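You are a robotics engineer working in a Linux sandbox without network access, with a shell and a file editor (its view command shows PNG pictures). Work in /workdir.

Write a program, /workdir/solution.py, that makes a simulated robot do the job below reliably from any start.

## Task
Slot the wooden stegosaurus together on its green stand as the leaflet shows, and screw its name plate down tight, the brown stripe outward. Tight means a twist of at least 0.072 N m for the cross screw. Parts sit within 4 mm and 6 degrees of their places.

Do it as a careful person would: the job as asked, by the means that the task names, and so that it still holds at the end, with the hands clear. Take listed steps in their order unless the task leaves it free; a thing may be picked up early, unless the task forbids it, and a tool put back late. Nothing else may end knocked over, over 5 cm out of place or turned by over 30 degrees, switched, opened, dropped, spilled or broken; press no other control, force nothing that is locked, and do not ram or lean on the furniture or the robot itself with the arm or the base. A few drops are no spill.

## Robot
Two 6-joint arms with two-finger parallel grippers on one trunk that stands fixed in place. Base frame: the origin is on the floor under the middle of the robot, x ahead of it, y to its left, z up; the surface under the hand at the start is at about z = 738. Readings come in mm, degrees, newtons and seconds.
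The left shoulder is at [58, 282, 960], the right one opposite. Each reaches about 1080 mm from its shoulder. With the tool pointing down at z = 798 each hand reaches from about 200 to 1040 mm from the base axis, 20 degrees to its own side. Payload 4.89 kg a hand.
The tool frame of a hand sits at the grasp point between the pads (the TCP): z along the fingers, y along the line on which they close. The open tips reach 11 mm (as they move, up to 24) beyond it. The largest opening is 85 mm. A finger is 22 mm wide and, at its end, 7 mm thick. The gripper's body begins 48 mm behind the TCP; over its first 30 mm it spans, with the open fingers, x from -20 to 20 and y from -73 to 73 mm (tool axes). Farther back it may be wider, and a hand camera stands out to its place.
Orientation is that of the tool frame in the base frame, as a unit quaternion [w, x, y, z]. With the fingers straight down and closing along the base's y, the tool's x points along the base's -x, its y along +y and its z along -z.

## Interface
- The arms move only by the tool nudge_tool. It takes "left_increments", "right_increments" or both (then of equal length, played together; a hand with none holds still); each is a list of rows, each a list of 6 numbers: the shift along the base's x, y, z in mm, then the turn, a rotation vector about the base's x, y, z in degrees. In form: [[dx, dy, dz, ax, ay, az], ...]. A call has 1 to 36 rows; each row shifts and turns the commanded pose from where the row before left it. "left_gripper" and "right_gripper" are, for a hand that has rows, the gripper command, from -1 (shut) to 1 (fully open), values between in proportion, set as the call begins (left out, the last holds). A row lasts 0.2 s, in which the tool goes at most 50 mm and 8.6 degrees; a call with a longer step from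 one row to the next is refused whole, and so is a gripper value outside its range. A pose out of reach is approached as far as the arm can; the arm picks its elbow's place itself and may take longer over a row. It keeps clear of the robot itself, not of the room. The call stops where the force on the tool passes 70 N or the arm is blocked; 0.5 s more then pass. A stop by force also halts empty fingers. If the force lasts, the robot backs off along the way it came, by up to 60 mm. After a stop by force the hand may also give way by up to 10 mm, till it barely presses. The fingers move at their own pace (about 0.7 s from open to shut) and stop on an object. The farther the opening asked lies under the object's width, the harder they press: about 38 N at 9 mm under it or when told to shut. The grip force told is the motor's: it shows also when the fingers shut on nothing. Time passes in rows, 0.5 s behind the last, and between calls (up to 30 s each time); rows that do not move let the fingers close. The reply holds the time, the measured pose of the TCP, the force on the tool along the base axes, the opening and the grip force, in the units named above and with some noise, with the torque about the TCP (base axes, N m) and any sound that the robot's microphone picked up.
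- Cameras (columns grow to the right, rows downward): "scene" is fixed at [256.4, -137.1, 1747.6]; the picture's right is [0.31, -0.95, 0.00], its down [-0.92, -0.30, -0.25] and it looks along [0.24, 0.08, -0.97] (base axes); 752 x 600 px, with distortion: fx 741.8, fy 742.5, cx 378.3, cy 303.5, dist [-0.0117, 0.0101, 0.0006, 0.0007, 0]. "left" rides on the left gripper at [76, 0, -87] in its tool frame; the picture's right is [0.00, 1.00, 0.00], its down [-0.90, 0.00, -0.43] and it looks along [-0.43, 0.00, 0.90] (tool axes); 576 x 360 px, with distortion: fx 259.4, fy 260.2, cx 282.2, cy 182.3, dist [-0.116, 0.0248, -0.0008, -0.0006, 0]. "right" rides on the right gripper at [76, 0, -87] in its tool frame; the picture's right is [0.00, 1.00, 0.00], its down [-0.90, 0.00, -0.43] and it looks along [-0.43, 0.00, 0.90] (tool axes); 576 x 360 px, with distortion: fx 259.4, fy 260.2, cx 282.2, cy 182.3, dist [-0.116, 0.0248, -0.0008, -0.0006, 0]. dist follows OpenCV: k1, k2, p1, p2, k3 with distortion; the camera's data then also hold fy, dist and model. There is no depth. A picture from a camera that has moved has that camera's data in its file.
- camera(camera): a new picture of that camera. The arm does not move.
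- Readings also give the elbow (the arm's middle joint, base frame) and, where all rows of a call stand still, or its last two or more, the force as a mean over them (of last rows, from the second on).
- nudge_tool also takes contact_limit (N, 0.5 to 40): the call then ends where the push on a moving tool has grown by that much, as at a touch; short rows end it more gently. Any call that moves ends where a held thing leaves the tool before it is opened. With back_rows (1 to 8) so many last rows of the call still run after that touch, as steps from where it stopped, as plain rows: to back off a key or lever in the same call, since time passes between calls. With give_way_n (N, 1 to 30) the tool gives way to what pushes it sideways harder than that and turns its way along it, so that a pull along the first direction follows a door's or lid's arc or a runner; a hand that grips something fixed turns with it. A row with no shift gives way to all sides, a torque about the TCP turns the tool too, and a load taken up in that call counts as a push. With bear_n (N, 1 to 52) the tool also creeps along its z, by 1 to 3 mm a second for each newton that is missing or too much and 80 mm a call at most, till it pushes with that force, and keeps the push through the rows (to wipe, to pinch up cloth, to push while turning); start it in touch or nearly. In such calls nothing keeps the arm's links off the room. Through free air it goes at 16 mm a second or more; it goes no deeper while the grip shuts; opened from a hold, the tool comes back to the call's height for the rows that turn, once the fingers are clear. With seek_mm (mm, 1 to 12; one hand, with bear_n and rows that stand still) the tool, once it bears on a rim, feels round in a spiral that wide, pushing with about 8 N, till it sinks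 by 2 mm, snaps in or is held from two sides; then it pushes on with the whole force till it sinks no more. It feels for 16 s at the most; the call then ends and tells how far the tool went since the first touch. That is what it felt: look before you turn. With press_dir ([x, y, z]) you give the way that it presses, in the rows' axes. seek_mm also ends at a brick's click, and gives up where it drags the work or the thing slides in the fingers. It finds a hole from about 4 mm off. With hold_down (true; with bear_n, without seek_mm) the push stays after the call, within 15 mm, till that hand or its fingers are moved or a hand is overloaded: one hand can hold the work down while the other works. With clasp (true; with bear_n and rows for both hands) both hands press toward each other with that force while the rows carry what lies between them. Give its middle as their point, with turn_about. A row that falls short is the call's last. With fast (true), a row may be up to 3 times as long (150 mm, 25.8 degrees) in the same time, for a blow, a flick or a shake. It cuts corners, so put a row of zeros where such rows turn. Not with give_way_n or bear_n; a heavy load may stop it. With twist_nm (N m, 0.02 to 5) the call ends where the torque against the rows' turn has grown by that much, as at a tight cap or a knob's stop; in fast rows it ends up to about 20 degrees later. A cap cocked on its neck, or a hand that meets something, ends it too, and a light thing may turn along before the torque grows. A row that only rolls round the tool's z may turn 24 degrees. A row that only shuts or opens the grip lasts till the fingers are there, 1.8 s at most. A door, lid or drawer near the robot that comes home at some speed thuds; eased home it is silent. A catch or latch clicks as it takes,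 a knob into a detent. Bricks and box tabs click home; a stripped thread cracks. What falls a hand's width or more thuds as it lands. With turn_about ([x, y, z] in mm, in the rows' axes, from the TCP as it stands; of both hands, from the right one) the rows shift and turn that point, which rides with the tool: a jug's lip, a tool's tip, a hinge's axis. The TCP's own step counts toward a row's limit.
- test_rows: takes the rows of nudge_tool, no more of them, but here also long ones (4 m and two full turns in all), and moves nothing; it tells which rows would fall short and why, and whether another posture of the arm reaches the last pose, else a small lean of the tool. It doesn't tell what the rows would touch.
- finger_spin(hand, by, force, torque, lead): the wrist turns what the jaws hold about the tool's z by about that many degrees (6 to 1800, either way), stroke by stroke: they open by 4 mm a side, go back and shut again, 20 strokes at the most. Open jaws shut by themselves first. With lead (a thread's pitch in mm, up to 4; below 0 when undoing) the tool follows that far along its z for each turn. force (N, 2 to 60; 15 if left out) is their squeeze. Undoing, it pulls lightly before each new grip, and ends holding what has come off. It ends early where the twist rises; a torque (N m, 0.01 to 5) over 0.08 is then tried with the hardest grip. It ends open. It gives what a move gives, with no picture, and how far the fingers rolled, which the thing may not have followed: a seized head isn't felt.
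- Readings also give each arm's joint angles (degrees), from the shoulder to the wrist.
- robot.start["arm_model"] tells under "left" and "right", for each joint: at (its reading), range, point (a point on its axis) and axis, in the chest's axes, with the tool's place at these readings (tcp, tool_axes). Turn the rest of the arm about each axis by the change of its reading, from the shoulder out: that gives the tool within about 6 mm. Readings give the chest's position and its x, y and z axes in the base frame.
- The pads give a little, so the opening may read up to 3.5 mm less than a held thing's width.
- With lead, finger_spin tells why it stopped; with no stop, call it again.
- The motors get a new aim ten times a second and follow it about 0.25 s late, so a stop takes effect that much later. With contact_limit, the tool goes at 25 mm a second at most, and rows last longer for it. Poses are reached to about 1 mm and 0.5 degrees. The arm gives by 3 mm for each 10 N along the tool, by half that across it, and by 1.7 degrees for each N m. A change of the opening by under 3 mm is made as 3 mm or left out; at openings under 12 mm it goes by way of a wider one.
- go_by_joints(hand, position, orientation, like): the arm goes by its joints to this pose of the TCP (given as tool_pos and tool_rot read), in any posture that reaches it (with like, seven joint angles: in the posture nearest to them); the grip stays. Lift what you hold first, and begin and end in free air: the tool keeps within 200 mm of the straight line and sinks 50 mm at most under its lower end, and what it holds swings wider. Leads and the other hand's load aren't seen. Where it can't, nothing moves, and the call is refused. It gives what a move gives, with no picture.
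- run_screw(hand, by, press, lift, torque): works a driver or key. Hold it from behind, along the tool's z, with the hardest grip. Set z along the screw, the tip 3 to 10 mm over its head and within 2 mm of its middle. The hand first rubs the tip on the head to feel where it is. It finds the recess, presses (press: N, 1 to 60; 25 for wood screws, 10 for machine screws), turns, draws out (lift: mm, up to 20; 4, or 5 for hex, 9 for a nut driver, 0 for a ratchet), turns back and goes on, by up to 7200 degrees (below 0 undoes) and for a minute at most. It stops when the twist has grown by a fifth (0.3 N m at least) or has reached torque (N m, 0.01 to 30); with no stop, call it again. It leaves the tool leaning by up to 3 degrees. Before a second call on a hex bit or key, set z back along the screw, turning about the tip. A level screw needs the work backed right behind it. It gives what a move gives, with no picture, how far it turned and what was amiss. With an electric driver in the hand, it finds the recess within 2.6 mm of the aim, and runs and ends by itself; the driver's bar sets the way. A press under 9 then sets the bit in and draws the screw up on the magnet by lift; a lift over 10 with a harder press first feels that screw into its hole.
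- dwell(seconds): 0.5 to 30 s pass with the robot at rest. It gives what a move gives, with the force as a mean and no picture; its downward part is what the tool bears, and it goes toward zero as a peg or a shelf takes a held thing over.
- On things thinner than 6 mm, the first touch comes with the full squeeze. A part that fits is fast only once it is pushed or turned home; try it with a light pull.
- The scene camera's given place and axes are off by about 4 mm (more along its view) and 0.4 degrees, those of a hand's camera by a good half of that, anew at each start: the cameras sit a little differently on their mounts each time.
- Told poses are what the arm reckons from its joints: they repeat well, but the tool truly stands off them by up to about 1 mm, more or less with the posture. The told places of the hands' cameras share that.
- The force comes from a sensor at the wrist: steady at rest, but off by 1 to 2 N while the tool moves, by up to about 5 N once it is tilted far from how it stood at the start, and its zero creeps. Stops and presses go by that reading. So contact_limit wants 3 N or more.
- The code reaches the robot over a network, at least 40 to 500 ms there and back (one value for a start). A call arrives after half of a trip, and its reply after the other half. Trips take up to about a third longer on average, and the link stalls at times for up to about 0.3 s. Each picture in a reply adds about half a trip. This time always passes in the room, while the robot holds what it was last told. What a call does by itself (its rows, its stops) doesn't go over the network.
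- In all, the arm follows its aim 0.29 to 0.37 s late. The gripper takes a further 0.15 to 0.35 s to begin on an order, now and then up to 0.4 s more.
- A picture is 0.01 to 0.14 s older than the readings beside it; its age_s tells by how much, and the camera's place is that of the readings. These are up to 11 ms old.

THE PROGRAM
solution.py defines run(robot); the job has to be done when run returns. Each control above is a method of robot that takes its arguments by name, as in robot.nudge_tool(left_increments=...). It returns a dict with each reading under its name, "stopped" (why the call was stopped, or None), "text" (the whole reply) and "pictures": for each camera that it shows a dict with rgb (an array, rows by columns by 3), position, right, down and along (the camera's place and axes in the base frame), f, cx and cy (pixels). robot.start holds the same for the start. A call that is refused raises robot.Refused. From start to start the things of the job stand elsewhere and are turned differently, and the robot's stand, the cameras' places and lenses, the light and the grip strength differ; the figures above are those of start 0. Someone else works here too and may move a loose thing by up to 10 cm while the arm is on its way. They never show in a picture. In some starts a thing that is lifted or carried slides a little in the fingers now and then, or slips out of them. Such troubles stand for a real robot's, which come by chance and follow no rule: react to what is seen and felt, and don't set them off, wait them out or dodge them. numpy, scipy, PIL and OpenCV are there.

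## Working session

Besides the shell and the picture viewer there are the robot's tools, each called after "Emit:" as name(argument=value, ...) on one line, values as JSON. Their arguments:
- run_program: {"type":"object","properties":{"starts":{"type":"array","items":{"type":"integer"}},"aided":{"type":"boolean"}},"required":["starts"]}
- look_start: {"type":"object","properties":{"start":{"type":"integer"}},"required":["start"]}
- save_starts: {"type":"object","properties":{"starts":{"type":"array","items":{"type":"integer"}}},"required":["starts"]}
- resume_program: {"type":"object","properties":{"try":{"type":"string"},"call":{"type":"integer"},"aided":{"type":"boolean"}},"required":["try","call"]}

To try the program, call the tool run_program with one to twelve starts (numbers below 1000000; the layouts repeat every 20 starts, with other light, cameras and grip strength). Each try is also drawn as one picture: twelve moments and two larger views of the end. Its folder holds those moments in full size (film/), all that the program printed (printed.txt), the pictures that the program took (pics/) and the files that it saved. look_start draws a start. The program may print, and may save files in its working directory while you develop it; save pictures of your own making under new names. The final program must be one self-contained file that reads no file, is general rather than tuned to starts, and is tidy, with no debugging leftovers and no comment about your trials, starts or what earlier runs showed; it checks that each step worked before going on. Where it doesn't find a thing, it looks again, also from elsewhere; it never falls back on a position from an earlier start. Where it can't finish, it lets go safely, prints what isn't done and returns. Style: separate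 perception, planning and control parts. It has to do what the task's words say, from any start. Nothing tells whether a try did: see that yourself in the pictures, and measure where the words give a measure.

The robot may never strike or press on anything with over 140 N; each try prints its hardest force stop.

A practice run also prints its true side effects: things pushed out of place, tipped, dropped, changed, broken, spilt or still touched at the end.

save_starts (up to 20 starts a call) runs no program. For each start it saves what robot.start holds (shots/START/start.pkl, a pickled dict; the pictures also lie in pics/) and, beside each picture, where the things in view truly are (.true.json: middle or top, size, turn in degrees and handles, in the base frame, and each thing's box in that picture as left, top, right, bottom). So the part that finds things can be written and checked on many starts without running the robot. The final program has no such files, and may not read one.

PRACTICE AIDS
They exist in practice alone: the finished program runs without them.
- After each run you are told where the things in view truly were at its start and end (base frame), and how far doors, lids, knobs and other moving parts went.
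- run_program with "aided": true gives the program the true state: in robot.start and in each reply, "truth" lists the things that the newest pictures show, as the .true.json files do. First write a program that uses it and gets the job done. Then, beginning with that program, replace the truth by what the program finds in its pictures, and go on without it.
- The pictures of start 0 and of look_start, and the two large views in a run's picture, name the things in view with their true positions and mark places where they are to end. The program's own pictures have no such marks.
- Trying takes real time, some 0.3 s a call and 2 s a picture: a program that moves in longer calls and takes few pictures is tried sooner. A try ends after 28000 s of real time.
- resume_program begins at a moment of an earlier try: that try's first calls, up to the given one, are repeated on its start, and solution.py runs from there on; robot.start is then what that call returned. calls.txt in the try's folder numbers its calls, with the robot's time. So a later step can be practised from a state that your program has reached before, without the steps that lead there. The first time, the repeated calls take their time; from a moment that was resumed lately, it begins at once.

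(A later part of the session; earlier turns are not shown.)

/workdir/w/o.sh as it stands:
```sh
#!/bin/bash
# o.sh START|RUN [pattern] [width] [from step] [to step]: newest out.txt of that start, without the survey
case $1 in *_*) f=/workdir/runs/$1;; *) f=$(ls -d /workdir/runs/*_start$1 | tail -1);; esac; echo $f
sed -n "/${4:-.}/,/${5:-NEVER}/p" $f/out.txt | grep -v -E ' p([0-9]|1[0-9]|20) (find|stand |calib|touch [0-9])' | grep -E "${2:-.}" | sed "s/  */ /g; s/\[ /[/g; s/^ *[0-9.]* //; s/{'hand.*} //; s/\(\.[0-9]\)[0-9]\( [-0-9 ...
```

```bash
cd /workdir/w; grep -E "^c(20[6-9]|210) " ../runs/039_start61/calls.log | cut -c1-260; ./o.sh 62 "" 170 "STEP tighten screw 1" | grep -v "> nudge" | head -20;  ./o.sh 69 "" 150 "STEP fit screw 1" | grep -v "> nudge" | sed 's/rel\[[^]]*\]//g' | head -70
```

```text
c206 nudge_tool right {'right_increments': [0.0, 0.0, 0.0, 0.0, 0.0, 0.0, 1], 'right_gripper': -1.0} [547.0, -71.0, 768.6] [-0.1, -0.5, 0.8] [0.09, -0.02, -0.03] 4.1 None None
c207 nudge_tool right {'right_increments': [-0.1, 0.0, 16.3, 0.1, 0.0, 0.2, 6]} [547.1, -71.1, 784.7] [-0.6, -0.4, 0.3] [0.06, -0.07, -0.04] 4.1 None None
c208 nudge_tool right {'right_increments': [0.1, -0.1, 24.1, 0.0, 0.0, 0.0, 4]} [547.1, -71.1, 809.3] [-0.6, -0.2, 0.1] [0.04, -0.07, -0.04] 4.1 None None
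c209 nudge_tool right {'right_increments': [-1.0, 95.1, 58.8, 38.5, 42.7, -121.5, 19]} [546.7, 1.6, 854.2] [-1.3, 0.2, 0.0] [0.01, -0.14, -0.06] 0.0 stopped in row 14 (right hand): the held thing left the tool; the commanded pose is now the measured one None
c210 nudge_tool left {'left_increments': [0.0, 0.0, 0.0, 0.0, 0.0, 0.0, 1], 'left_gripper': -0.03529411764705881} [430.4, 479.9, 1083.0] [0.6, 0.0, -0.5] [-0.02, 0.09, 0.0] 40.7 None None
/workdir/runs/039_start62
c292 p54 STEP tighten screw 1
c292 p54 plan screwdriver left [0.0 0.0 85.4 | 180.0 0.0 0.0] 0.00
c294 p54 TROUBLE the left arm has no free way
c296 p54 STEP tighten screw 1
c296 p54 plan screwdriver left [0.0 0.0 85.4 | 180.0 0.0 0.0] 0.00
c297 p54 TROUBLE the left arm has no free way
c299 p54 STEP tighten screw 1
c299 p54 plan screwdriver left [0.0 0.0 85.4 | 180.0 0.0 0.0] 0.00
c300 p54 TROUBLE the left arm has no free way
c302 p54 STEP tighten screw 1
c302 p54 plan screwdriver left [0.0 0.0 85.4 | 180.0 0.0 0.0] 0.00
c303 p54 TROUBLE the left arm has no free way
c306 p54 cpu 68.00
/workdir/runs/039_start69
c75 p26 STEP fit screw 1
c82 p29 screw [881.0 18.9 750.0] 0.26 [888.8 10.4 748.3 | 0.0 -78.0 -50.5]
c82 p29 TRUTH oss screw [681 -318 751] y107 t78 ; oss screw [884 17 751] y11 t78 
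c89 p32 screw [680.0 -320.1 750.0] 0.33 [685.1 -311.1 748.4 | -0.0 -78.0 58.4]
c89 p32 TRUTH oss screw [681 -318 751] y107 t78 ; oss screw [884 17 751] y11 t78 
c89 p32 stopover right [20.8 0.0 15.5 | -113.0 -57.9 109.8] [728.9 -51.4 748.7 | -0.0 -78.0 58.4]
c92 p33 hover screw 1 0.33 [684.6 -311.4 748.4 | 0.0 -78.0 60.3] [-0.1 0.1 0.4 | 1.8 -0.0 0.3]
c92 p33 TRUTH oss screw [681 -318 751] y107 t78 ; oss screw [884 17 751] y11 t78 
c95 p33 low -0.35
c97 p33 grasp screw 1 9.2 12.00 [0. 0.3 -0.4]
c117 p39 screw [724.5 -62.9 750.0] 0.29 [733.5 -54.0 748.3 | 0.0 -78.0 35.5]
c117 p39 TRUTH oss screw [727 -59 751] y90 t78 ; oss screw [884 17 751] y11 t78 
c124 p42 screw [880.5 19.5 750.0] 0.22 [889.1 11.0 748.4 | 0.0 -78.0 -52.9]
c124 p42 TRUTH oss screw [727 -59 751] y90 t78 ; oss screw [884 17 751] y11 t78 
c131 p45 screw [547.5 -164.9 750.0] 0.13 [554.0 -168.9 748.4 | 0.0 -78.0 -21.9]
c131 p45 TRUTH oss screw [727 -59 751] y90 t78 ; oss screw [884 17 751] y11 t78 
c137 p48 screw [805.5 -112.4 750.0] 0.17 [804.2 -107.2 748.4 | -0.0 -78.0 80.2]
c137 p48 TRUTH oss screw [727 -59 751] y90 t78 ; oss screw [884 17 751] y11 t78 
c163 p60 screw [725.3 -60.8 750.0] 0.28 [733.0 -53.3 748.3 | 0.0 -78.0 37.5]
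c163 p60 TRUTH oss screw [727 -59 751] y90 t78 ; oss screw [884 17 751] y11 t78 
c170 p63 screw [881.3 18.6 750.0] 0.37 [890.6 12.3 748.4 | 0.0 -78.0 -39.2]
c170 p63 TRUTH oss screw [727 -59 751] y90 t78 ; oss screw [884 17 751] y11 t78 
c170 p63 TROUBLE no hand can take the screw 1 there
c171 p63 STEP fit screw 1
c171 p63 stopover left [20.8 0.0 15.5 | 180.0 -78.0 180.0] [730.8 -62.8 748.7 | 0.0 -78.0 -39.2]
c174 p64 hover screw 1 0.29 [890.6 13.6 748.3 | -0.0 -78.0 -42.6] [-0.2 1.0 0.8 | -3.3 -0.0 -0.7]
c174 p64 TRUTH oss screw [727 -59 751] y90 t78 ; oss screw [884 17 751] y11 t78 
c177 p64 low -0.66
c179 p64 grasp screw 1 8.8 12.00 [0.1 -0.5 0.5]
c198 p70 screw [728.9 -51.1 750.0] 0.24 [728.0 -59.2 748.3 | 0.0 -78.0 -97.5]
c198 p70 TRUTH oss screw [728 -58 751] y91 t78 ; oss screw [733 -50 751] y107 t78 
c204 p73 screw [547.4 -165.1 750.0] 0.16 [553.9 -166.2 748.4 | -0.0 -78.0 -7.3]
c204 p73 TRUTH oss screw [728 -58 751] y91 t78 ; oss screw [733 -50 751] y107 t78 
c210 p76 screw [725.9 -64.6 750.0] 0.20 [723.0 -65.6 748.3 | 0.0 -78.0 -122.0]
c210 p76 TRUTH oss screw [728 -58 751] y91 t78 ; oss screw [733 -50 751] y107 t78 
c216 p79 screw [805.4 -112.6 750.0] 0.17 [814.3 -112.8 748.4 | 0.0 -78.0 0.0]
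c216 p79 TRUTH oss screw [728 -58 751] y91 t78 ; oss screw [733 -50 751] y107 t78 
c237 p88 screw [1200.8 -20.3 750.0] 0.00 None
c237 p88 TRUTH oss screw [728 -58 751] y91 t78 ; oss screw [733 -50 751] y107 t78 
c243 p91 screw [729.8 -50.3 750.0] 0.29 [739.7 -52.7 748.4 | 0.0 -78.0 -24.1]
c243 p91 TRUTH oss screw [728 -58 751] y91 t78 ; oss screw [733 -50 751] y107 t78 
c249 p94 screw [618.8 -450.8 750.0] 0.19 [624.3 -451.3 748.4 | -0.0 -78.0 -2.3]
c249 p94 TRUTH oss screw [728 -58 751] y91 t78 ; oss screw [733 -50 751] y107 t78 
c275 p106 screw [729.8 -51.8 750.0] 0.25 [740.3 -50.3 748.3 | -0.0 -78.0 -10.2]
c275 p106 TRUTH oss screw [728 -58 751] y91 t78 ; oss screw [733 -50 751] y107 t78 
c277 p107 screw [1131.8 -395.3 750.0] 0.18 [1130.4 -388.1 748.3 | -0.0 -78.0 89.2]
c277 p107 TRUTH oss screw [728 -58 751] y91 t78 ; oss screw [733 -50 751] y107 t78 
c279 p108 screw [1194.8 -228.8 750.0] 0.20 [1191.7 -233.5 748.4 | 0.0 -78.0 -91.5]
c279 p108 TRUTH oss screw [728 -58 751] y91 t78 ; oss screw [733 -50 751] y107 t78 
c285 p111 screw [1034.3 -261.8 750.0] 0.11 [1042.0 -261.8 748.4 | 0.0 -78.0 0.6]
c285 p111 TRUTH oss screw [728 -58 751] y91 t78 ; oss screw [733 -50 751] y107 t78 
c311 p123 screw [729.8 -50.3 750.0] 0.29 [739.9 -52.4 748.4 | 0.0 -78.0 -22.0]
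c311 p123 TRUTH oss screw [728 -58 751] y91 t78 ; oss screw [733 -50 751] y107 t78 
c312 p123 screw [1142.3 18.6 750.0] 0.00 None
c312 p123 TRUTH oss screw [728 -58 751] y91 t78 ; oss screw [733 -50 751] y107 t78 
c312 p123 TROUBLE the screw 1 wasn't found
c314 p123 STEP fit screw 1
c326 p129 screw [728.9 -51.1 750.0] 0.25 [724.8 -58.2 748.4 | 0.0 -78.0 -114.7]
c326 p129 TRUTH oss screw [728 -58 751] y91 t78 ; oss screw [733 -50 751] y107 t78 
c332 p132 screw [725.9 -64.6 750.0] 0.21 [730.3 -72.3 748.4 | 0.0 -78.0 -62.5]
c332 p132 TRUTH oss screw [728 -58 751] y91 t78 ; oss screw [733 -50 751] y107 t78 
c338 p135 screw [548.9 -166.6 750.0] 0.15 [555.2 -170.8 748.4 | 0.0 -78.0 -23.6]
c338 p135 TRUTH oss screw [728 -58 751] y91 t78 ; oss screw [733 -50 751] y107 t78 
c344 p138 screw [805.4 -112.6 750.0] 0.14 [814.0 -112.7 748.4 | -0.0 -78.0 0.6]
c344 p138 TRUTH oss screw [728 -58 751] y91 t78 ; oss screw [733 -50 751] y107 t78 
c365 p147 screw [1200.8 -18.8 750.0] 0.00 None
c365 p147 TRUTH oss screw [728 -58 751] y91 t78 ; oss screw [733 -50 751] y107 t78 
c371 p150 screw [729.8 -48.8 750.0] 0.31 [740.0 -52.6 748.3 | 0.0 -78.0 -21.0]
c371 p150 TRUTH oss screw [728 -58 751] y91 t78 ; oss screw [733 -50 751] y107 t78 
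```

```bash
cd /workdir/w; cat src/46_room.py src/47_plan.py
```

```text
class Hand:
    """The state of an arm: its gripper, its camera, its load and the pose that it is bound for.

    Hold is the load's pose in the tool frame as last seen, and gripped the one that it had when it was taken or last slid.
    """

    LINK_RADIUS = 58.0

    def __init__(self, side, start):
        self.side, self.outward = side, 1 if side == "left" else -1
        chest = frame(start["chest position"], start["chest axes"][2], start["chest axes"][1])
        self.chain = Chain(start["arm_model"][side], chest)
        self.load = self.hold = self.gripped = self.bound = None
        self.offset = np.eye(4)
        self.read(start)
        self.lens = start["pictures"][side]
        self.mount, self.correction = inverse(self.pose) @ camera_pose(self.lens), np.eye(4)

    def read(self, reply):
        told = shift(*reply[f"{self.side}_tool_pos"])
        told[:3, :3] = Rotation.from_quat(np.roll(reply[f"{self.side}_tool_rot"], -1)).as_matrix()
        self.pose = told @ self.offset
        self.width = float(reply[f"{self.side}_width"])
        self.opening = float(np.clip(round(self.width), 0, FULL_OPENING))
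        self.force = np.array(reply[f"{self.side}_contact_force"], float)
        self.torque = np.array(reply[f"{self.side}_torque"], float)
        if self.load:
            self.load.pose = self.pose @ self.hold

    def limbs(self, joints):
        """Points along the middle of the upper arm, of the forearm and of the wrist."""
        corners = self.chain.forward(joints)[1]
        upper_arm = [corners[0], corners[1], corners[2] + corners[1] - corners[0], corners[2]]
        return [np.vstack([np.linspace(a, b, int(norm(b - a) / 40) + 2) for a, b in zip(line, line[1:])])
                for line in (upper_arm, corners[2:4], corners[3:])]

    def balls(self, pose):
        """The arm as an obstacle: rows of x, y, z and radius."""
        limbs = np.vstack(self.limbs(self.chain.solve(pose, strict=False)))
        return np.vstack([as_balls(apply(pose, hand_skin(self.opening)), 8), as_balls(limbs, self.LINK_RADIUS + 15)])

    def screens(self, other, pose=None):
        """The blocks of both hands that may stand in the view of this one's camera."""
        pose = self.pose if pose is None else pose
        own = [(block.moved(pose), 0.4 if i < 2 else 2.0) for i, block in enumerate(hand_blocks(self.opening)[:-3])]
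        return own + [(block.moved(other.pose), 0.8 if i < 2 else 2.5) for i, block in enumerate(hand_blocks(other.opening))]


def as_balls(points, radius):
    return np.c_[points, np.full(len(points), radius)]


class World:
    """All that is known: the height of the table, the bodies by name, and the two hands."""

    def __init__(self, hands):
        self.hands, self.table, self.bodies = hands, USUAL_TABLE, {}
        self.bench = shift(600, 0, USUAL_TABLE)
        self.fence = as_balls(np.linspace((0, 0, 700), (0, 0, 1300), 20), 60)

    def fence_off(self):
        """Marks the workplaces to either side as taken: by low things in front and by tall ones at the back."""
        stand, leaflet = self.bodies["stand"], self.bodies.get("leaflet")
        yaws = [bearing(body.pose[:3, 0]) % 180 - 90 for body in (stand, leaflet) if body]
        self.bench = shift(*stand.middle[:2], self.table) @ turn(z=np.mean(yaws))
        grid = itertools.product(range(-160, 480, 40), range(460, 800, 40), range(0, 300, 40), (1, -1))
        points = [(x, side * y, z) for x, y, z, side in grid if z < 1.4 * (x - 150) or (z == 0 and y > 500)]
        self.fence = np.vstack([self.fence, as_balls(apply(self.bench, points), 30)])

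    def parking(self, hand):
        return pointing_down([430, hand.outward * 480, self.table + 340])

    def other(self, hand):
        return self.hands[hand is self.hands[0]]

    def besides(self, *bodies):
        return [body for body in self.bodies.values() if body not in bodies]

    def group(self, body):
        """The body, followed by all that it bears."""
        return [body] + [rider for other in self.bodies.values() if other.base is body for rider in self.group(other)]

    def move(self, body, pose):
        motion = pose @ inverse(body.pose)
        for member in self.group(body):
            moved = motion @ member.pose
            member.pose = frame(moved[:3, 3], moved[:3, 2], moved[:3, 1])

    def enter(self, body):
        """Takes note of a body that was found and of what it sits in; what it bore is taken to have moved with it."""
        known = self.bodies.setdefault(body.name, body)
        self.move(known, body.pose)
        known.base, known.lost = None, False
        holder, seat = self.bodies.get(HOLDERS.get(body.name)), SEATS.get(body.name)
        if holder and known.pose[2, 2] > 0.99 and holder.shape.box.moved(holder.pose).distance([known.pose[:3, 3]])[0] < 0:
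            known.base = holder
        elif seat and seat.is_ready(self) and seat.has_entered(self, known):
            known.base = self.bodies[seat.base]
        return known


class Room:
    """The free space of one hand: among the bodies and the other arm, which is taken to be parked if the hand is alone."""

    MARGIN = 14.0

    def __init__(self, world, hand, without=(), alone=False):
        self.world, self.hand = world, hand
        bodies = world.besides(hand.load, *without)
        balls = [as_balls(body.cloud, 12 if body.name == "leaflet" else 0) for body in bodies]
        other = world.other(hand)
        poses = [world.parking(other)] if alone else [other.pose, other.bound]
        self.balls = np.vstack([world.fence, *balls, *[other.balls(pose) for pose in poses if pose is not None]])

    def clearance(self, pose, opening=None, loaded=True):
        """The least distance from the arm and its load to anything else; far below zero out of reach."""
        hand = self.hand
        joints = hand.chain.solve(pose)
        if joints is None:
            return -1000.0
        opening = hand.opening if opening is None else opening
        upper_arm, forearm, wrist = hand.limbs(joints)
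        skin, links = apply(pose, hand_skin(opening)), np.vstack([forearm, wrist])
        least = min(skin[:, 2].min(), links[:, 2].min() - hand.LINK_RADIUS) - self.world.table
        least = min(least, min(cdist(skin, upper_arm).min(), cdist(wrist, upper_arm).min() - hand.LINK_RADIUS) - 85)
        high = self.balls[self.balls[:, 2] + self.balls[:, 3] > links[:, 2].min() - 2 * hand.LINK_RADIUS]
        if len(high):
            least = min(least, (cdist(links, high[:, :3]) - high[:, 3]).min() - hand.LINK_RADIUS)
        points = apply(inverse(pose), self.balls[:, :3])
        for block in hand_blocks(opening):
            near = norm(points - block.middle) - self.balls[:, 3] < block.radius + 2 * self.MARGIN
            if near.any():
                least = min(least, (block.distance(points[near]) - self.balls[near, 3]).min())
        if hand.load and loaded:
            shape, points = hand.load.shape, apply(inverse(hand.hold), points)
            near = shape.box.distance(points) - self.balls[:, 3] < 2 * self.MARGIN
            least = (cdist(shape.cloud, points[near]) - self.balls[near, 3]).min(initial=least)
            least = min(least, apply(pose @ hand.hold, shape.cloud)[:, 2].min() - self.world.table)
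        return float(min(least, 2 * self.MARGIN))

    def is_free(self, start, end, margin):
        return all(self.clearance(pose) >= margin for pose in self.hand.chain.way(start, end, 22, 12))

    def above(self, pose, height):
        """The pose at that height, drawn in or pushed out as far as the arm's reach demands."""
        inward = unit((self.hand.chain.points[0] - pose[:3, 3]) * (1, 1, 0))
        for distance in (0, 15, 30, -30, 60, -60, 100, 150):
            higher = shift(*(distance * inward + (height - pose[2, 3]) * UP)) @ pose
            if self.hand.chain.solve(higher) is not None:
                return higher
        return pose

    def route(self, goal):
        """The corners of a free way to the goal, as low as may be, or None."""
        start = self.hand.pose
        leave, arrive = (min(self.clearance(pose) - 1.5, self.MARGIN / 2) for pose in (start, goal))
        if arrive < -3:
            return None
        short = gap(start, goal)[0] < 60
        if self.is_free(start, goal, min(leave, arrive) if short else self.MARGIN):
            return [goal]
        lowest = max(start[2, 3], goal[2, 3])
        for height in np.arange(lowest, max(lowest + 1, self.world.table + 430), 30):
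            up, over = self.above(start, height), self.above(goal, height)
            if self.is_free(up, over, self.MARGIN) and self.is_free(start, up, leave) and self.is_free(over, goal, arrive):
                return [up, over, goal]
        return None

    def _outlooks(self, target, eye, yaws):
        """Tool poses that have the target in view from this eye, each with a cost."""
        mount = self.hand.mount
        for yaw, across, down in itertools.product(yaws, (0, -0.45, 0.45), (-0.15, -0.38)):
            upright = pointing_down([0, 0, 0], yaw)
            ray, wanted = (upright @ mount)[:3, :3] @ unit([across, down, 1]), unit(target - eye)
            lean = angle_between(ray, wanted)
            if lean < 50:
                pose = turn(*unit(np.cross(ray, wanted)) * lean) @ upright
                pose = shift(*(eye - (pose @ mount)[:3, 3])) @ pose
                yield lean / 30 + 1.5 * abs(across) - down + gap(pose, self.hand.pose)[1] / 120, pose

    def viewpoint(self, points, stations, subject=None, share=0.7, yaws=range(-180, 180, 30)):
        """A free pose from which the hand's camera sees that share of the points, else the most, else None.

        A station is the camera's bearing, elevation and distance from the points; earlier ones are preferred.
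        """
        target, hand = (points.min(0) + points.max(0)) / 2, self.hand
        options = []
        for rank, (azimuth, elevation, distance) in enumerate(stations):
            eye = target + distance * (np.cos(np.radians(elevation)) * heading(azimuth) + np.sin(np.radians(elevation)) * UP)
            outlooks = sorted(self._outlooks(target, eye, yaws), key=lambda option: option[0])[:14]
            options += [(cost + 0.4 * rank, pose) for cost, pose in outlooks]
        best, most = None, 0.0 if share else -1.0
        for _, pose in sorted(options, key=lambda option: option[0]):
            if self.clearance(pose) < self.MARGIN + 2:
                continue
            camera = Camera(hand.lens, pose @ hand.mount, hand.screens(self.world.other(hand), pose))
            seen = camera.shows(points, self.world.besides(subject)).mean()
            if seen > most + 0.05 and self.route(pose):
                best, most = pose, seen
                if seen >= share:
                    break
        return best


class Grip:
    """A way to hold a part: the tool's pose in the part's frame.

    A low one has the tips just short of what bears the part; in a rough one the part turns as it likes.
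    """

    def __init__(self, tool, width, cost=0.0, low=False, rough=False):
        self.tool, self.width, self.cost, self.low, self.rough = tool, width, cost, low, rough
        self.opening = float(round(width + (6 if width == SCREW_HEAD else 13)))

    def holds_at(self, width):
        return width > 1.5 and abs(width - self.width) < (9 if self.rough else 4)


def pinches(spot, approach, closing, width, cost=0.0, rolls=(0,), beyond=8.0, low=False):
    """Grips whose tips reach so far beyond a spot, rolled about it, with the camera on either side."""
    closing, grips = np.array(closing, float), []
    for roll, side in itertools.product(sorted({*rolls, *np.negative(rolls)}), (1, -1)):
        way = turn(*closing * roll)[:3, :3] @ approach
        tool = frame(spot + way * (beyond - finger_reach(width)), way, side * closing)
        grips.append(Grip(tool, width, cost + abs(roll) / 15, low))
    return grips


@functools.cache
def grips_of(name):
    x, y, _ = np.eye(3)
    shape, rolls, grips = shape_of(name), (0, 12, 24, 36, 46), []
    top = shape.box.high[2]
    if name == "backbone":
        for along in (14, -16, 46, -46, 80):
            spot = (along, 0, np.interp(along, list(BACK_LINE), list(BACK_LINE.values())) - 15)
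            grips += pinches(spot, -UP, y, BOARD, abs(along - 14) / 25, rolls)
        for side, (along, height, width) in itertools.product((y, -y), ((16, 56.6, 45.5), (60, 53, 41))):
            grips += pinches((along, 0, height), side, UP, width, 2 + along / 50, beyond=1.8, low=True)
    elif name in RACKED:
        if name == "tail spikes":
            spots = [(0, side * across, height) for across, height in ((16, 33), (19, 38), (21, 41)) for side in (1, -1)]
        else:
            spots = [(0, 0, top - depth) for depth in ((14,) if name.endswith("legs") else (13, 10, 7))]
        for spot in spots:
            grips += pinches(spot, -UP, x, BOARD, (spot[2] - spots[0][2]) / 6, rolls)
        width = 2 * shape.points[shape.points[:, 2] < 9, 1].max()
        for side in (x, -x):
            grips += pinches((0, 0, 4), side, y, width, 2, beyond=1.8, low=True)
    elif name == "head":
        for way in (-UP, UP, x, -x):
            grips += pinches((4, 0, 13), way, y, 22, 0, rolls[:4])
        for way in (-UP, y, -y):
            grips += pinches((0, 0, 8), way, x, 46, 3, rolls[:3], beyond=4)
    elif name == "name plate":
        for way, along in itertools.product((-UP, UP), (0, 30, -30)):
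            grips += pinches((along, 0, PLATE_HEIGHT / 2), way, y, 22, abs(along) / 10, beyond=1.2, low=True)
            grips += pinches((along, 0, PLATE_HEIGHT / 2) - 6.5 * way, way, y, 22, 3 + abs(along) / 10, (45,), beyond=0)
    elif name == "screwdriver":
        for closing in (x, y):
            grips += pinches((0, 0, 70), -UP, closing, 33)
            for way in (np.cross(closing, UP), np.cross(UP, closing)):
                grips += pinches((0, 0, 44), way, closing, 26.5, 3, beyond=7)
    else:
        lying = inverse(lying_screw([0, 0, 0], 0))
        for yaw in (0, 180):
            grips.append(Grip(lying @ pointing_down([11.5, 0, finger_reach(4) - 2.5], yaw), 4.0, yaw / 120, low=True))
        for yaw, (offset, roll) in itertools.product(range(0, 360, 30), ((0, 0), (6, 0), (-6, 0), (-5, 22), (5, -22))):
            tool = pointing_down([-3, 0, 0], yaw, roll) @ shift(offset, 0, (0.3 if roll else 2.5) - finger_reach(12))
            grips.append(Grip(lying @ tool, 12.0, 2 + abs(heading(yaw)[1]) + abs(offset) / 6 + abs(roll) / 20, True, True))
        grips += pinches((0, 0, SHANK_LENGTH), -UP, y, SCREW_HEAD, beyond=1.4, low=True)
    return sorted(grips, key=lambda grip: grip.cost)


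@dataclasses.dataclass
class Seat:
    """Where a part belongs: on which body, and at what pose on it, which it may take with any of the turns.

    The part meets its fit depth above that pose, and has to come straight down from rise above it, past its mates.
    Once there it has some play along and about its axes, at the height of its joint.
    """

    base: str
    pose: np.ndarray
    depth: float
    rise: float
    play: tuple
    joint: float = 0.0
    turns: tuple = (0, 180)
    mates: tuple = ()

    @property
    def bite(self):
        """The height from which the part is fast in every direction: crossed notches are so only half way in."""
        return min(self.depth, NOTCH_DEPTH)

    def goals(self, world):
        return [world.bodies[self.base].pose @ self.pose @ turn(z=yaw) for yaw in self.turns]

    def nearest(self, world, part):
        goal = min(self.goals(world), key=lambda pose: gap(pose, part.pose)[1])
        return frame(goal[:3, 3], goal[:3, 2], part.pose[:3, 1]) if self.turns == ANY_WAY else goal

    def is_ready(self, world):
        base = world.bodies.get(self.base)
        return bool(base) and (base.name not in SEATS or base.root.name == "stand")

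    def has_entered(self, world, part):
        miss = inverse(self.nearest(world, part)) @ part.pose
        x, y, z = apply(miss, self.joint * UP) - self.joint * UP
        return np.hypot(x, y) < 5 and -7 < z < self.depth + 1 and miss[2, 2] > 0.98 and miss[0, 0] > 0.98

    def height(self, world, part):
        """How far the part stands above its place, at the worse of its joints."""
        joints = np.array([(x, 0, self.joint) for x in ((-SLOT_X, SLOT_X) if part.name == "backbone" else (0,))])
        return float((apply(inverse(self.nearest(world, part)) @ part.pose, joints) - joints)[:, 2].max())


def screw_seat(along):
    """A screw's seat is where it comes to its thread."""
    depth = SHANK_LENGTH - THREAD_DEPTH
    return Seat("stand", shift(along, HOLE_Y, PLATE_HEIGHT - depth), depth, 24, (0.4, 0.4, 2, 2, 2, 0), 3, ANY_WAY, ("name plate",))


def leg_seat(along):
    return Seat("stand", shift(along, SLOT_Y, -SLOT_DEPTH), SLOT_DEPTH, SLOT_DEPTH + 16, (0.3, 0.4, 0.6, 0.3, 1.5, 0.3), 6)


def rib_seat(name, along):
    points = SHAPES[name].points
    joint = points[np.abs(points[:, 1]) < 2, 2].min()
    pose = shift(along, 0, BACK_LINE[along] - NOTCH_DEPTH - joint)
    return Seat("backbone", pose, 2 * NOTCH_DEPTH, joint + 26, (1, 1, 1, 2, 2, 2.5), joint, mates=("backbone",))


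ANY_WAY, TOW = tuple(range(0, 360, 45)), 40.0
SEATS = {
    "name plate": Seat("stand", shift(0, HOLE_Y), 0, 45, (1, 1, 0.2, 0, 0, 1), turns=(0,)),
    "screw 1": screw_seat(-HOLE_X),
    "screw 2": screw_seat(HOLE_X),
    "screwdriver": Seat("fittings stand", shift(DRIVER_X, 0, DRIVER_FLOOR), 32, 48, (1, 1, 1, 2, 2, 10), 15, ANY_WAY),
    "short legs": leg_seat(-SLOT_X),
    "tall legs": leg_seat(SLOT_X),
    "backbone": Seat("stand", shift(0, SLOT_Y, 32.4), 2 * NOTCH_DEPTH, 40, (1.6, 0.4, 0.7, 1.5, 0.4, 0.3), 36, (0,),
                     ("short legs", "tall legs")),
    "red rib": rib_seat("red rib", -32),
    "orange rib": rib_seat("orange rib", 0),
    "yellow rib": rib_seat("yellow rib", 32),
    "blue rib": rib_seat("blue rib", 96),
    "tail spikes": rib_seat("tail spikes", 130),
    "head": Seat("backbone", shift(NECK_X - SOCKET_X, 0, NECK_TOP - SOCKET_DEPTH), SOCKET_DEPTH, SOCKET_DEPTH + 16,
                 (1, 1, 1, 2, 2, 2), 6, (0,), ("backbone",)),
}

# What is held down while a part is forced, if not the stand. A push on the overhanging ones levers the backbone up.
OVERHANGING = {"blue rib": ("orange rib", "red rib"), "tail spikes": ("orange rib", "red rib"), "head": ("orange rib", "yellow rib")}
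ANCHORS = {**dict.fromkeys(("red rib", "orange rib", "yellow rib"), ("backbone", "stand")), **OVERHANGING}


def rightful_pose(world, name):
    """Where a part belongs on the stand, with none of the joints' play taken up."""
    if name not in SEATS:
        return world.bodies[name].pose
    seat = SEATS[name]
    return rightful_pose(world, seat.base) @ inverse(world.bodies[seat.base].pose) @ seat.nearest(world, world.bodies[name])


def access_cost(room, grip, pose, rise):
    """What it costs to have the open hand at a grip on a part at this pose, and to go straight up from there."""
    tool = pose @ grip.tool
    if tool[2, 2] > -0.66 or (grip.low and tool[2, 2] > -0.9):
        return np.inf
    corners = apply(tool, [(side * FINGER_WIDTH / 2, 0, finger_reach(grip.width)) for side in (1, -1)])
    if corners[:, 2].min() < room.world.table - 1.5:
        return np.inf
    least = np.inf
    for height in (2, rise / 3, rise):
        least = min(least, room.clearance(raised(tool, height), grip.opening, loaded=False))
        if least < 0.8:
            return np.inf
    joints = room.hand.chain.solve(raised(tool, rise))
    return 0.4 * max(0.0, 6 - least) + abs(joints[5]) / 200 + ramp(joints[2], 70, 0) + ramp(abs(joints[5]), 140, 170)


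class Stage:
    """One hand's share in carrying a part: with this grip, it takes the part to that pose."""

    def __init__(self, hand, grip, pose):
        self.hand, self.grip, self.pose = hand, grip, pose


class Carry:
    """Plans how a part gets from where it is to one of some goals: in one hand, or from hand to hand."""

    LIFT, STAND_OFF = 40.0, 40.0

    def __init__(self, world, part, goals, rise):
        self.world, self.part, self.goals, self.rise = world, part, goals, rise
        self.rooms = {hand: Room(world, hand, without=[part], alone=True) for hand in world.hands}
        self.options = [(hand, grip) for grip in grips_of(part.name) for hand in world.hands]
        held = [(hand, Grip(inverse(hand.hold), hand.width)) for hand in world.hands if hand.load is part]
        self.firsts = held or self.options
        self.taking, self.putting = functools.cache(self._taking), functools.cache(self._putting)

    def _taking(self, hand, grip):
        return 0.0 if hand.load is self.part else access_cost(self.rooms[hand], grip, self.part.pose, self.LIFT)

    def _putting(self, hand, grip):
        costs = [access_cost(self.rooms[hand], grip, goal, self.rise) for goal in self.goals]
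        goal = self.goals[int(np.argmin(costs))]
        crosses = hand.outward * (goal[1, 3] - self.world.bodies["stand"].pose[1, 3]) < 0
        return min(costs) + 4 * (crosses and self.part.name in OVERHANGING), goal

    def plan(self):
        return self.direct() or self.passed_on()

    def direct(self):
        best, least = None, np.inf
        for hand, grip in self.firsts:
            if grip.cost < least and grip.cost + self.taking(hand, grip) < least:
                cost, goal = self.putting(hand, grip)
                cost += grip.cost + self.taking(hand, grip)
                best, least = ([Stage(hand, grip, goal)], cost) if cost < least else (best, least)
        return best

    def passed_on(self):
        takers = [(hand, grip) for hand, grip in self.firsts if not grip.rough and self.taking(hand, grip) < np.inf]
        pairs = [(a[1].cost + b[1].cost + self.taking(*a) + self.putting(*b)[0], *a, *b)
                 for a in takers for b in self.options if a[0] is not b[0] and self.putting(*b)[0] < np.inf]
        for _, giver, first, taker, second in sorted(pairs, key=lambda pair: pair[0])[:60]:
            meeting = self._meeting(giver, first, taker, second) if self._fit_together(first, second) else None
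            if meeting is not None:
                return [Stage(giver, first, meeting), Stage(taker, second, self.putting(taker, second)[1])]
        return None

    @staticmethod
    def _fit_together(first, second):
        """Whether both hands can be on the part at once."""
        if not 60 < angle_between(first.tool[:3, 2], second.tool[:3, 2]) < 140:
            return False
        skin = np.vstack([block.skin(5) for block in hand_blocks(first.opening)])
        points = apply(inverse(second.tool) @ first.tool, skin)
        return all(block.distance(points).min() > 1.5 - second.low for block in hand_blocks(second.opening))

    def _meeting(self, giver, first, taker, second):
        """A pose of the part, low over the table if it may be, at which both hands lean in to it from their sides."""
        a, b = first.tool[:3, 2], second.tool[:3, 2]
        in_part = frame((first.tool[:3, 3] + second.tool[:3, 3]) / 2, a + b, giver.outward * (b - a))
        x, y, _ = self.world.bodies["stand"].middle
        for back, height, share, pitch in itertools.product((0, 100, 220), (130, 190, 260), (0.7, 0), (0, 25)):
            pose = pointing_down([max(x - back, 430), share * y, self.world.table + height], 0, pitch) @ inverse(in_part)
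            tools = {giver: pose @ first.tool, taker: pose @ second.tool}
            if all(self.rooms[hand].clearance(tools[hand] @ shift(z=-off), grip.opening, loaded=False) > Room.MARGIN + 6
                   for hand, grip in ((giver, first), (taker, second)) for off in (0, self.STAND_OFF)):
                links = [np.vstack(hand.limbs(hand.chain.solve(tool))) for hand, tool in tools.items()]
                cloud = apply(pose, self.part.shape.cloud[::5])
                free = min(cdist(cloud, self.rooms[giver].balls[:, :3]).min(), cloud[:, 2].min() - self.world.table)
                if cdist(*links).min() > 2 * Hand.LINK_RADIUS + 40 and free > 35:
                    return pose
        return None


def free_spots(world, part, room_needed):
    """Places on the table, amid the things that are known on it, with that much room round them; the handiest first."""
    others = [body for body in world.besides(part) if body.name != "leaflet"]
    hull = cv2.convexHull(np.float32(np.vstack([body.cloud for body in others])[:, :2]))
    clouds = np.vstack([body.cloud for body in world.besides(part)])
    spots = apply(world.bench, [(x, y, 0) for x in range(-300, 301, 20) for y in range(-400, 401, 20)])
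    spots = spots[[cv2.pointPolygonTest(hull, (float(x), float(y)), True) > 10 for x, y, _ in spots]]
    room = cdist(spots[:, :2], clouds[:, :2]).min(1)
    costs = norm(spots[:, :2] - (520, 0)) - 3 * np.minimum(room, room_needed + 40)
    chosen = []
    for i in np.argsort(costs):
        if room[i] > room_needed and all(norm(spots[i] - other) > 60 for other in chosen):
            chosen.append(spots[i])
    return chosen


def stopover(world, part, goals, rise):
    """The stage that sets a part down, as it lies but for its yaw, where it can be taken on from; or None."""
    lying = shift(*-part.middle[:2], -part.cloud[:, 2].min()) @ part.pose
    goals_between = []
    for spot in free_spots(world, part, part.shape.radius + 15)[:5]:
        poses = [shift(*spot) @ turn(z=yaw) @ lying for yaw in (0, 90, -90, 180)]
        goals_between += [pose for pose in poses if Carry(world, Body(part.name, part.shape, pose), goals, rise).plan()]
        plan = goals_between and Carry(world, part, goals_between, Carry.LIFT).direct()
        if plan:
            return plan[0]
    return None


def towing(world, holder):
    """The stage that draws the backbone's rest a little nearer by one of its posts, or None."""
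    x = np.eye(3)[0]
    grips = [grip for along, height in ((SLOT_X, 56), (-SLOT_X, 39)) for across in (9, -9)
             for grip in pinches((along, across, height), -UP, x, 12, rolls=(30, 46), beyond=3)]
    best, least = None, np.inf
    for hand in world.hands:
        room = Room(world, hand, without=[holder], alone=True)
        goal = shift(*TOW * unit((hand.chain.points[0] - holder.middle) * (1, 1, 0))) @ holder.pose
        for grip in grips:
            cost = grip.cost + access_cost(room, grip, holder.pose, 10) + access_cost(room, grip, goal, 10)
            best, least = (Stage(hand, grip, goal), cost) if cost < least else (best, least)
    return best


def pressing_spots(world, part):
    """The places at which a part can be pushed down, on whatever is topmost there; the better ones first."""
    places = {"stand": [(0, -15), (0, 45), (0, HOLE_Y), *itertools.product((-62, 62), (-40,)), *itertools.product((-86, 86), (-15, 46))],
              "backbone": [(x, 0) for x in (0, -32, 32, 50, -50, 62, -62)], "head": [(SOCKET_X, 0)]}.get(part.name, [(0, 0)])
    cloud = apply(inverse(part.pose), np.vstack([body.cloud for body in world.group(part.root)]))
    return [apply(part.pose, (*place, cloud[norm(cloud[:, :2] - place) < 8, 2].max())) for place in places]


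def finger_on(spot, pose):
    """The pose, shifted so that the lowest edge of the shut fingers is at the spot."""
    edge = np.r_[np.clip(-5 * pose[2, :2], -1, 1) * (10, 6), finger_reach(0)]
    return shift(*spot - apply(pose, edge)) @ pose


def pressing_ways(room, part):
    """Straight ways of the shut hand, each from free air to just over a place at which it can push the part down."""
    slants = [(0, 0), (12, 0), *itertools.product((24, 40, 54, 66), (0, 40, -40, 80, -80, 130, -130))]
    for spot, (lean, swing) in itertools.product(pressing_spots(room.world, part), slants):
        away = bearing(spot - room.world.other(room.hand).pose[:3, 3]) + swing
        tilt = turn(*lean * heading(away + 90))
        poses = [finger_on(spot + 10 * UP, tilt @ pointing_down(spot, away + yaw)) for yaw in range(0, 360, 90 if lean else 30)]
        for pose in sorted(poses, key=lambda pose: gap(pose, room.hand.pose)[1]):
            if room.clearance(pose) > 6:
                for entry in (raised(pose, 25), raised(pose @ shift(z=-60), 10), raised(pose @ shift(z=-130), 10)):
                    if room.clearance(entry) > Room.MARGIN + 4 and room.is_free(entry, pose, 6):
                        yield entry, pose
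```

```bash
cd /workdir/w; for s in 60 63 64; do ./o.sh $s "TROUBLE|sidled|rub 1 |hangs| bear " 110; done; cat lib.py t32.py z.py
```

```text
/workdir/runs/039_start60
c129 p47 TROUBLE the screw 1 isn't where it was
c374 p145 TROUBLE the screw 2 wasn't found
c516 p211 TROUBLE the screw 2 wasn't found
c557 p225 TROUBLE the screw 2 isn't where it was
c717 p273 hangs [-0.4 0.2 -1. ] [-0.9 0.4 -2.6]
c723 p273 bear stand right [58.5 -44.5 18.2 | 179.9 53.9 52.8] [0.7 0.1 -9.2] [-1.2 2.4 16.1]
c954 p338 bear orange rib left [-4.6 -0.2 111.9 | -140.9 -0.3 91.7] [1.8 0.4 -11.0] [-2.3 1.6 18.5]
c990 p348 bear orange rib left [-5.8 -1.0 109.4 | -168.5 -0.0 100.1] [0.2 -0.7 -11.5] [-1.4 0.2 17.3]
c998 p350 sidled -0.0 [6, -6] [0.3 -0.0 13.5 | -0.6 0.2 0.0] [-1.8 1.5 -0.7]
c1002 p351 sidled 1.5 [6, -6] [0.6 0.9 12.8 | -3.4 0.8 0.1] [-0.8 0.6 -1.2]
c1005 p352 rub 1 [0.2 -1.0 11.7 | -6.0 0.3 -0.3] [-2. -1.4 7. ]
c1017 p352 rub 1 [-1.9 -0.8 10.4 | -6.0 0.6 -0.8] [0.5 1.6 6.7]
c1030 p353 sidled -1.5 [6, -6] [-0.0 -1.7 14.4 | -11.8 0.1 -0.4] [0. 0.3 -0.6]
c1035 p354 sidled 3.0 [6, -6] [0.2 2.3 14.3 | -13.9 -0.2 -0.5] [-2.8 1.1 2.5]
c1040 p355 sidled -3.0 [6, -6] [-0.1 -4.2 14.2 | -20.8 -0.0 -0.5] [-0.4 1.3 0.2]
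c1057 p360 bear orange rib left [-5.9 -0.6 109.4 | -168.6 0.1 96.8] [0.6 -0.7 -11.4] [-1.7 0.1 18.1]
c1064 p362 sidled -0.0 [6, -6] [0.1 0.1 13.7 | 1.1 0.2 -0.2] [-0.6 -0.4 -1. ]
c1068 p363 sidled 1.5 [6, -6] [0.0 1.5 11.8 | 0.9 0.4 -0.4] [0.8 1. 0.2]
c1088 p367 bear orange rib left [-0.1 0.0 108.2 | 179.4 0.6 105.0] [0.7 -0.2 -11.4] [-0.6 0.4 18.2]
c1093 p367 bear tail spikes right [-1.5 6.4 42.5 | -178.1 42.9 -78.5] [-0.4 -1.0 -13.6] [-1.6 -1.6 15.3]
c1125 p376 bear orange rib right [9.5 0.5 110.4 | -178.9 13.0 -178.0] [0.9 0.3 -9.7] [-1.2 1.4 18. ]
/workdir/runs/039_start63
c488 p139 bear orange rib left [-4.5 -0.0 111.9 | -140.4 -0.3 89.3] [0.4 0.9 -11.9] [0.5 1.4 18.7]
c524 p149 bear orange rib left [-5.8 0.6 109.4 | -168.4 -0.3 83.3] [-0.3 -1.1 -11.6] [-0.8 0. 19. ]
c561 p159 bear orange rib right [9.6 0.2 110.3 | 179.7 12.5 -178.4] [0.9 0.7 -10.6] [0.3 -0.1 17.7]
/workdir/runs/039_start64
c310 p87 hangs [0.3 1.3 -0.4] [0.5 1.7 -2.4]
c316 p87 bear stand left [3.5 -17.7 14.0 | -139.9 -0.0 -127.4] [-0.2 -0.5 -10.8] [-5.5 0.3 17.6]
c531 p148 bear orange rib left [4.4 -0.2 112.0 | -139.9 0.5 -91.8] [0.9 1. -11.5] [-0.6 -1.6 18.4]
c566 p158 bear orange rib left [5.7 0.5 109.4 | -167.9 0.6 -83.8] [0.1 -0.5 -10.9 ] [-0.7 -0.5 17.3]
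c576 p160 sidled 0.0 [6, -6] [-0.1 -0.4 13.3 | 0.1 -0.4 0.1] [3. -1.8 -1.4]
c611 p170 bear orange rib right [0.0 -0.1 108.2 | -179.2 0.0 -1.0] [1.4 0.6 -10.8] [0.1 1.6 17.2]
import glob as _g
from u import *
for _f in sorted(_g.glob('/workdir/w/src/*.py')): exec(compile(open(_f).read(),_f,'exec'))
np.set_printoptions(precision=2,suppress=True,linewidth=170)
def mkpic(l,corr=None):
    sc=[];corr=corr or l.get('corr')
    for h in('left','right'):
        T=tool(l,h);B=hand_blocks(float(np.clip(round(l['st'][h+'_width']),0,85)))
        if h==l['h']:B=B[:-3]
        sc+=[(b.moved(T),(.4 if i<2 else 2) if h==l['h'] else (.8 if i<2 else 2.5)) for i,b in enumerate(B)]
    p=Picture(l['pic'],corr[l['h']] if corr else np.eye(4),sc);p.h=l['h'];return p
NAMES={'dinosaur stand':'stand','short leg frame':'short legs','tall leg frame':'tall legs','tail spike piece':'tail spikes','dinosaur backbone':'backbone','dinosaur head':'head','stubby screwdriver':'screwdriver','stegosaurus leaflet':'leaflet','cross screw':'screw'}
def true_bodies(L):
    B={}
    for l in L:
        for t in l['truth'] or []:
            n=NAMES.get(t['name'],t['name']);y=t['yaw']
            if n=='slotted stand': n='long rack' if t['size'][1]>150 else 'short rack';y+=90
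            if n not in SHAPES: continue
            s=SHAPES[n];T=shift(*t['centre'])@turn(z=y)@shift(*-s.middle)
            if n=='screwdriver': T=shift(*-4*heading(y)-UP)@T@turn(z=15)
            if n=='screw':
                T=shift(*t['centre'])@turn(z=y);n='screw 1' if 'screw 1' not in B or gap(B['screw 1'].pose,T)[0]<5 else 'screw 2'
            B[n]=Body(n,s,T)
    return B
def note(*a): pass
S14=['014_start%d'%s for s in(21,23,24,28,29,31,33,35,37,38)]
def overlay(p,bodies,others=(),k=3,pad=12,maxw=760):
    tr=traces_of(bodies,[p],{*bodies,*others},3)
    if not tr: return np.zeros((10,10,3),np.uint8)
    px=np.vstack([t.pixels for t in tr]);lo=np.maximum(px.min(0)-pad,0).astype(int);hi=np.minimum(px.max(0)+pad,p.size).astype(int)
    k=min(k,maxw/max(hi-lo))
    im=cv2.resize(np.clip(p.rgb,0,255).astype(np.uint8)[lo[1]:hi[1],lo[0]:hi[0]],None,fx=k,fy=k,interpolation=cv2.INTER_CUBIC)
    for t in tr:
        o,m=t.nearest(1.)
        for q,oo,mm in zip(t.pixels,o,m):
            c=(0,255,0) if abs(oo)<.5 and mm>.25 else (255,255,0) if abs(oo)<1 and mm>.25 else (255,0,255)
            x,y=np.round((q-lo+.5)*k-.5).astype(int); im[max(y,0):y+2,max(x,0):x+2]=c
    return im
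def pp(T): return '[%.2f %.2f %.2f | %.2f %.2f %.2f]'%(*T[:3,3],*Rotation.from_matrix(T[:3,:3]).as_euler('xyz',degrees=True))
def face(l,name,ur,vr,res=.15,gain=1.,axis=0,T=None):
    """rectified view of a flat part's near face; axis = its thin axis"""
    p=mkpic(l);T=l['bodies'][name] if T is None else T
    A,B=np.meshgrid(np.arange(*ur,res),np.arange(vr[1],vr[0],-res));s=2.5*np.sign(apply(inverse(T),p.eye)[axis])
    P=np.dstack([A*0+s,A,B] if axis==0 else [A,A*0+s,B])
    im=np.clip(cv2.remap(p.rgb,np.float32(p.project(apply(T,P))),None,cv2.INTER_CUBIC)*gain,0,255).astype(np.uint8)
    S=shape_of(name).points
    for q in S[np.abs(S[:,axis]-s)<.01]: cv2.circle(im,(int((q[1-axis]-ur[0])/res),int((vr[1]-q[2])/res)),1,(255,0,255),-1)
    return im
def world_at(r,i,L=None):
    import pickle
    L=L or log(r);l=L[i];st=pickle.load(open('/workdir/runs/%s/start.pkl'%r,'rb'))
    w=World([Hand(s,st) for s in ('left','right')]);w.table=l['table']
    for n,T in l['bodies'].items(): w.bodies[n]=Body(n,shape_of(n),T)
    for n,b in l['bases'].items(): w.bodies[n].base=w.bodies.get(b)
    w.fence_off()
    for a in w.hands:
        a.correction=l['corr'][a.side]
        if a.side in l['loads']: a.load,a.hold=w.bodies[l['loads'][a.side][0]],l['loads'][a.side][1];a.gripped=a.hold
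        a.read(l['st'])
    return w
from lib import *
import re
D=[]
for f in sorted(glob.glob('/workdir/runs/*/out.txt')):
    r=f.split('/')[-2];M=re.findall(r' p(\d+) screw \[([^\]]*)\] ([\d.]+)',open(f).read())
    if not M: continue
    try: L=log(r)
    except Exception: continue
    for p,pl,sc in M:
        p=int(p);pl=np.array(pl.split(),float);ls=[l for l in L[p-3:p] if l['tag']=='close' and mkpic(l).shows(pl[None])[0] and norm(mkpic(l).eye-pl)<230]
        if not ls or not ls[-1].get('truth') or 'bases' not in ls[-1]: continue
        T=[t for l in ls for t in l['truth'] if t['name']=='cross screw' and 'centre' in t and norm(np.array(t['centre'])-pl)<12]
        D.append(dict(r=r,p=p,place=pl,score=float(sc),ls=ls,true=T[0] if T else None))
pickle.dump(D,open('screws.pkl','wb'));print(len(D),sum(d['true'] is not None for d in D),{d['r'] for d in D})
"""z.py "START:idx:name[:half]" ... : zooms round a logged body; plain and with overlay"""
from lib import *
import sys
def newest(s): return s if '_' in s else sorted(glob.glob('/workdir/runs/*_start'+s))[-1].split('/')[-1]
ims=[];Ls={}
for a in sys.argv[2:]:
    s,idx,n,*h=a.split(':');h=int(h[0]) if h else 36;k=360/(2*h);L=Ls.get(s) or Ls.setdefault(s,log(newest(s)))
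    for i in eval('['+idx+']'):
        l=L[i];p=mkpic(l);T=shift(*eval(n)) if n[0].isdigit() else next(m['bodies'][n] for m in L[i:] if n in m['bodies']);nn='screw' if n[0].isdigit() else n;b=Body(nn,shape_of(nn),T);c=np.round(p.project(b.middle)).astype(int)
        im=np.pad(np.clip(p.rgb,0,255).astype(np.uint8),((400,400),(400,400),(0,0)))[c[1]-h+400:c[1]+h+400,c[0]-h+400:c[0]+h+400]
        im=cv2.resize(im,(360,360),interpolation=cv2.INTER_CUBIC)
        for t in traces_of([b],[p],[b],1):
            for x,y in np.round((t.pixels-c+h+.5)*k-.5).astype(int):
                if 0<=x<359 and 0<=y<359: im[y:y+1+(h<50),x:x+1+(h<50)]=(255,0,255)
        cv2.putText(im,'%s:%d %s'%(s,i,l['h'][0]),(4,16),0,.55,(255,255,0),2);ims.append(im)
save('a',grid(ims,int(sys.argv[1])))
```

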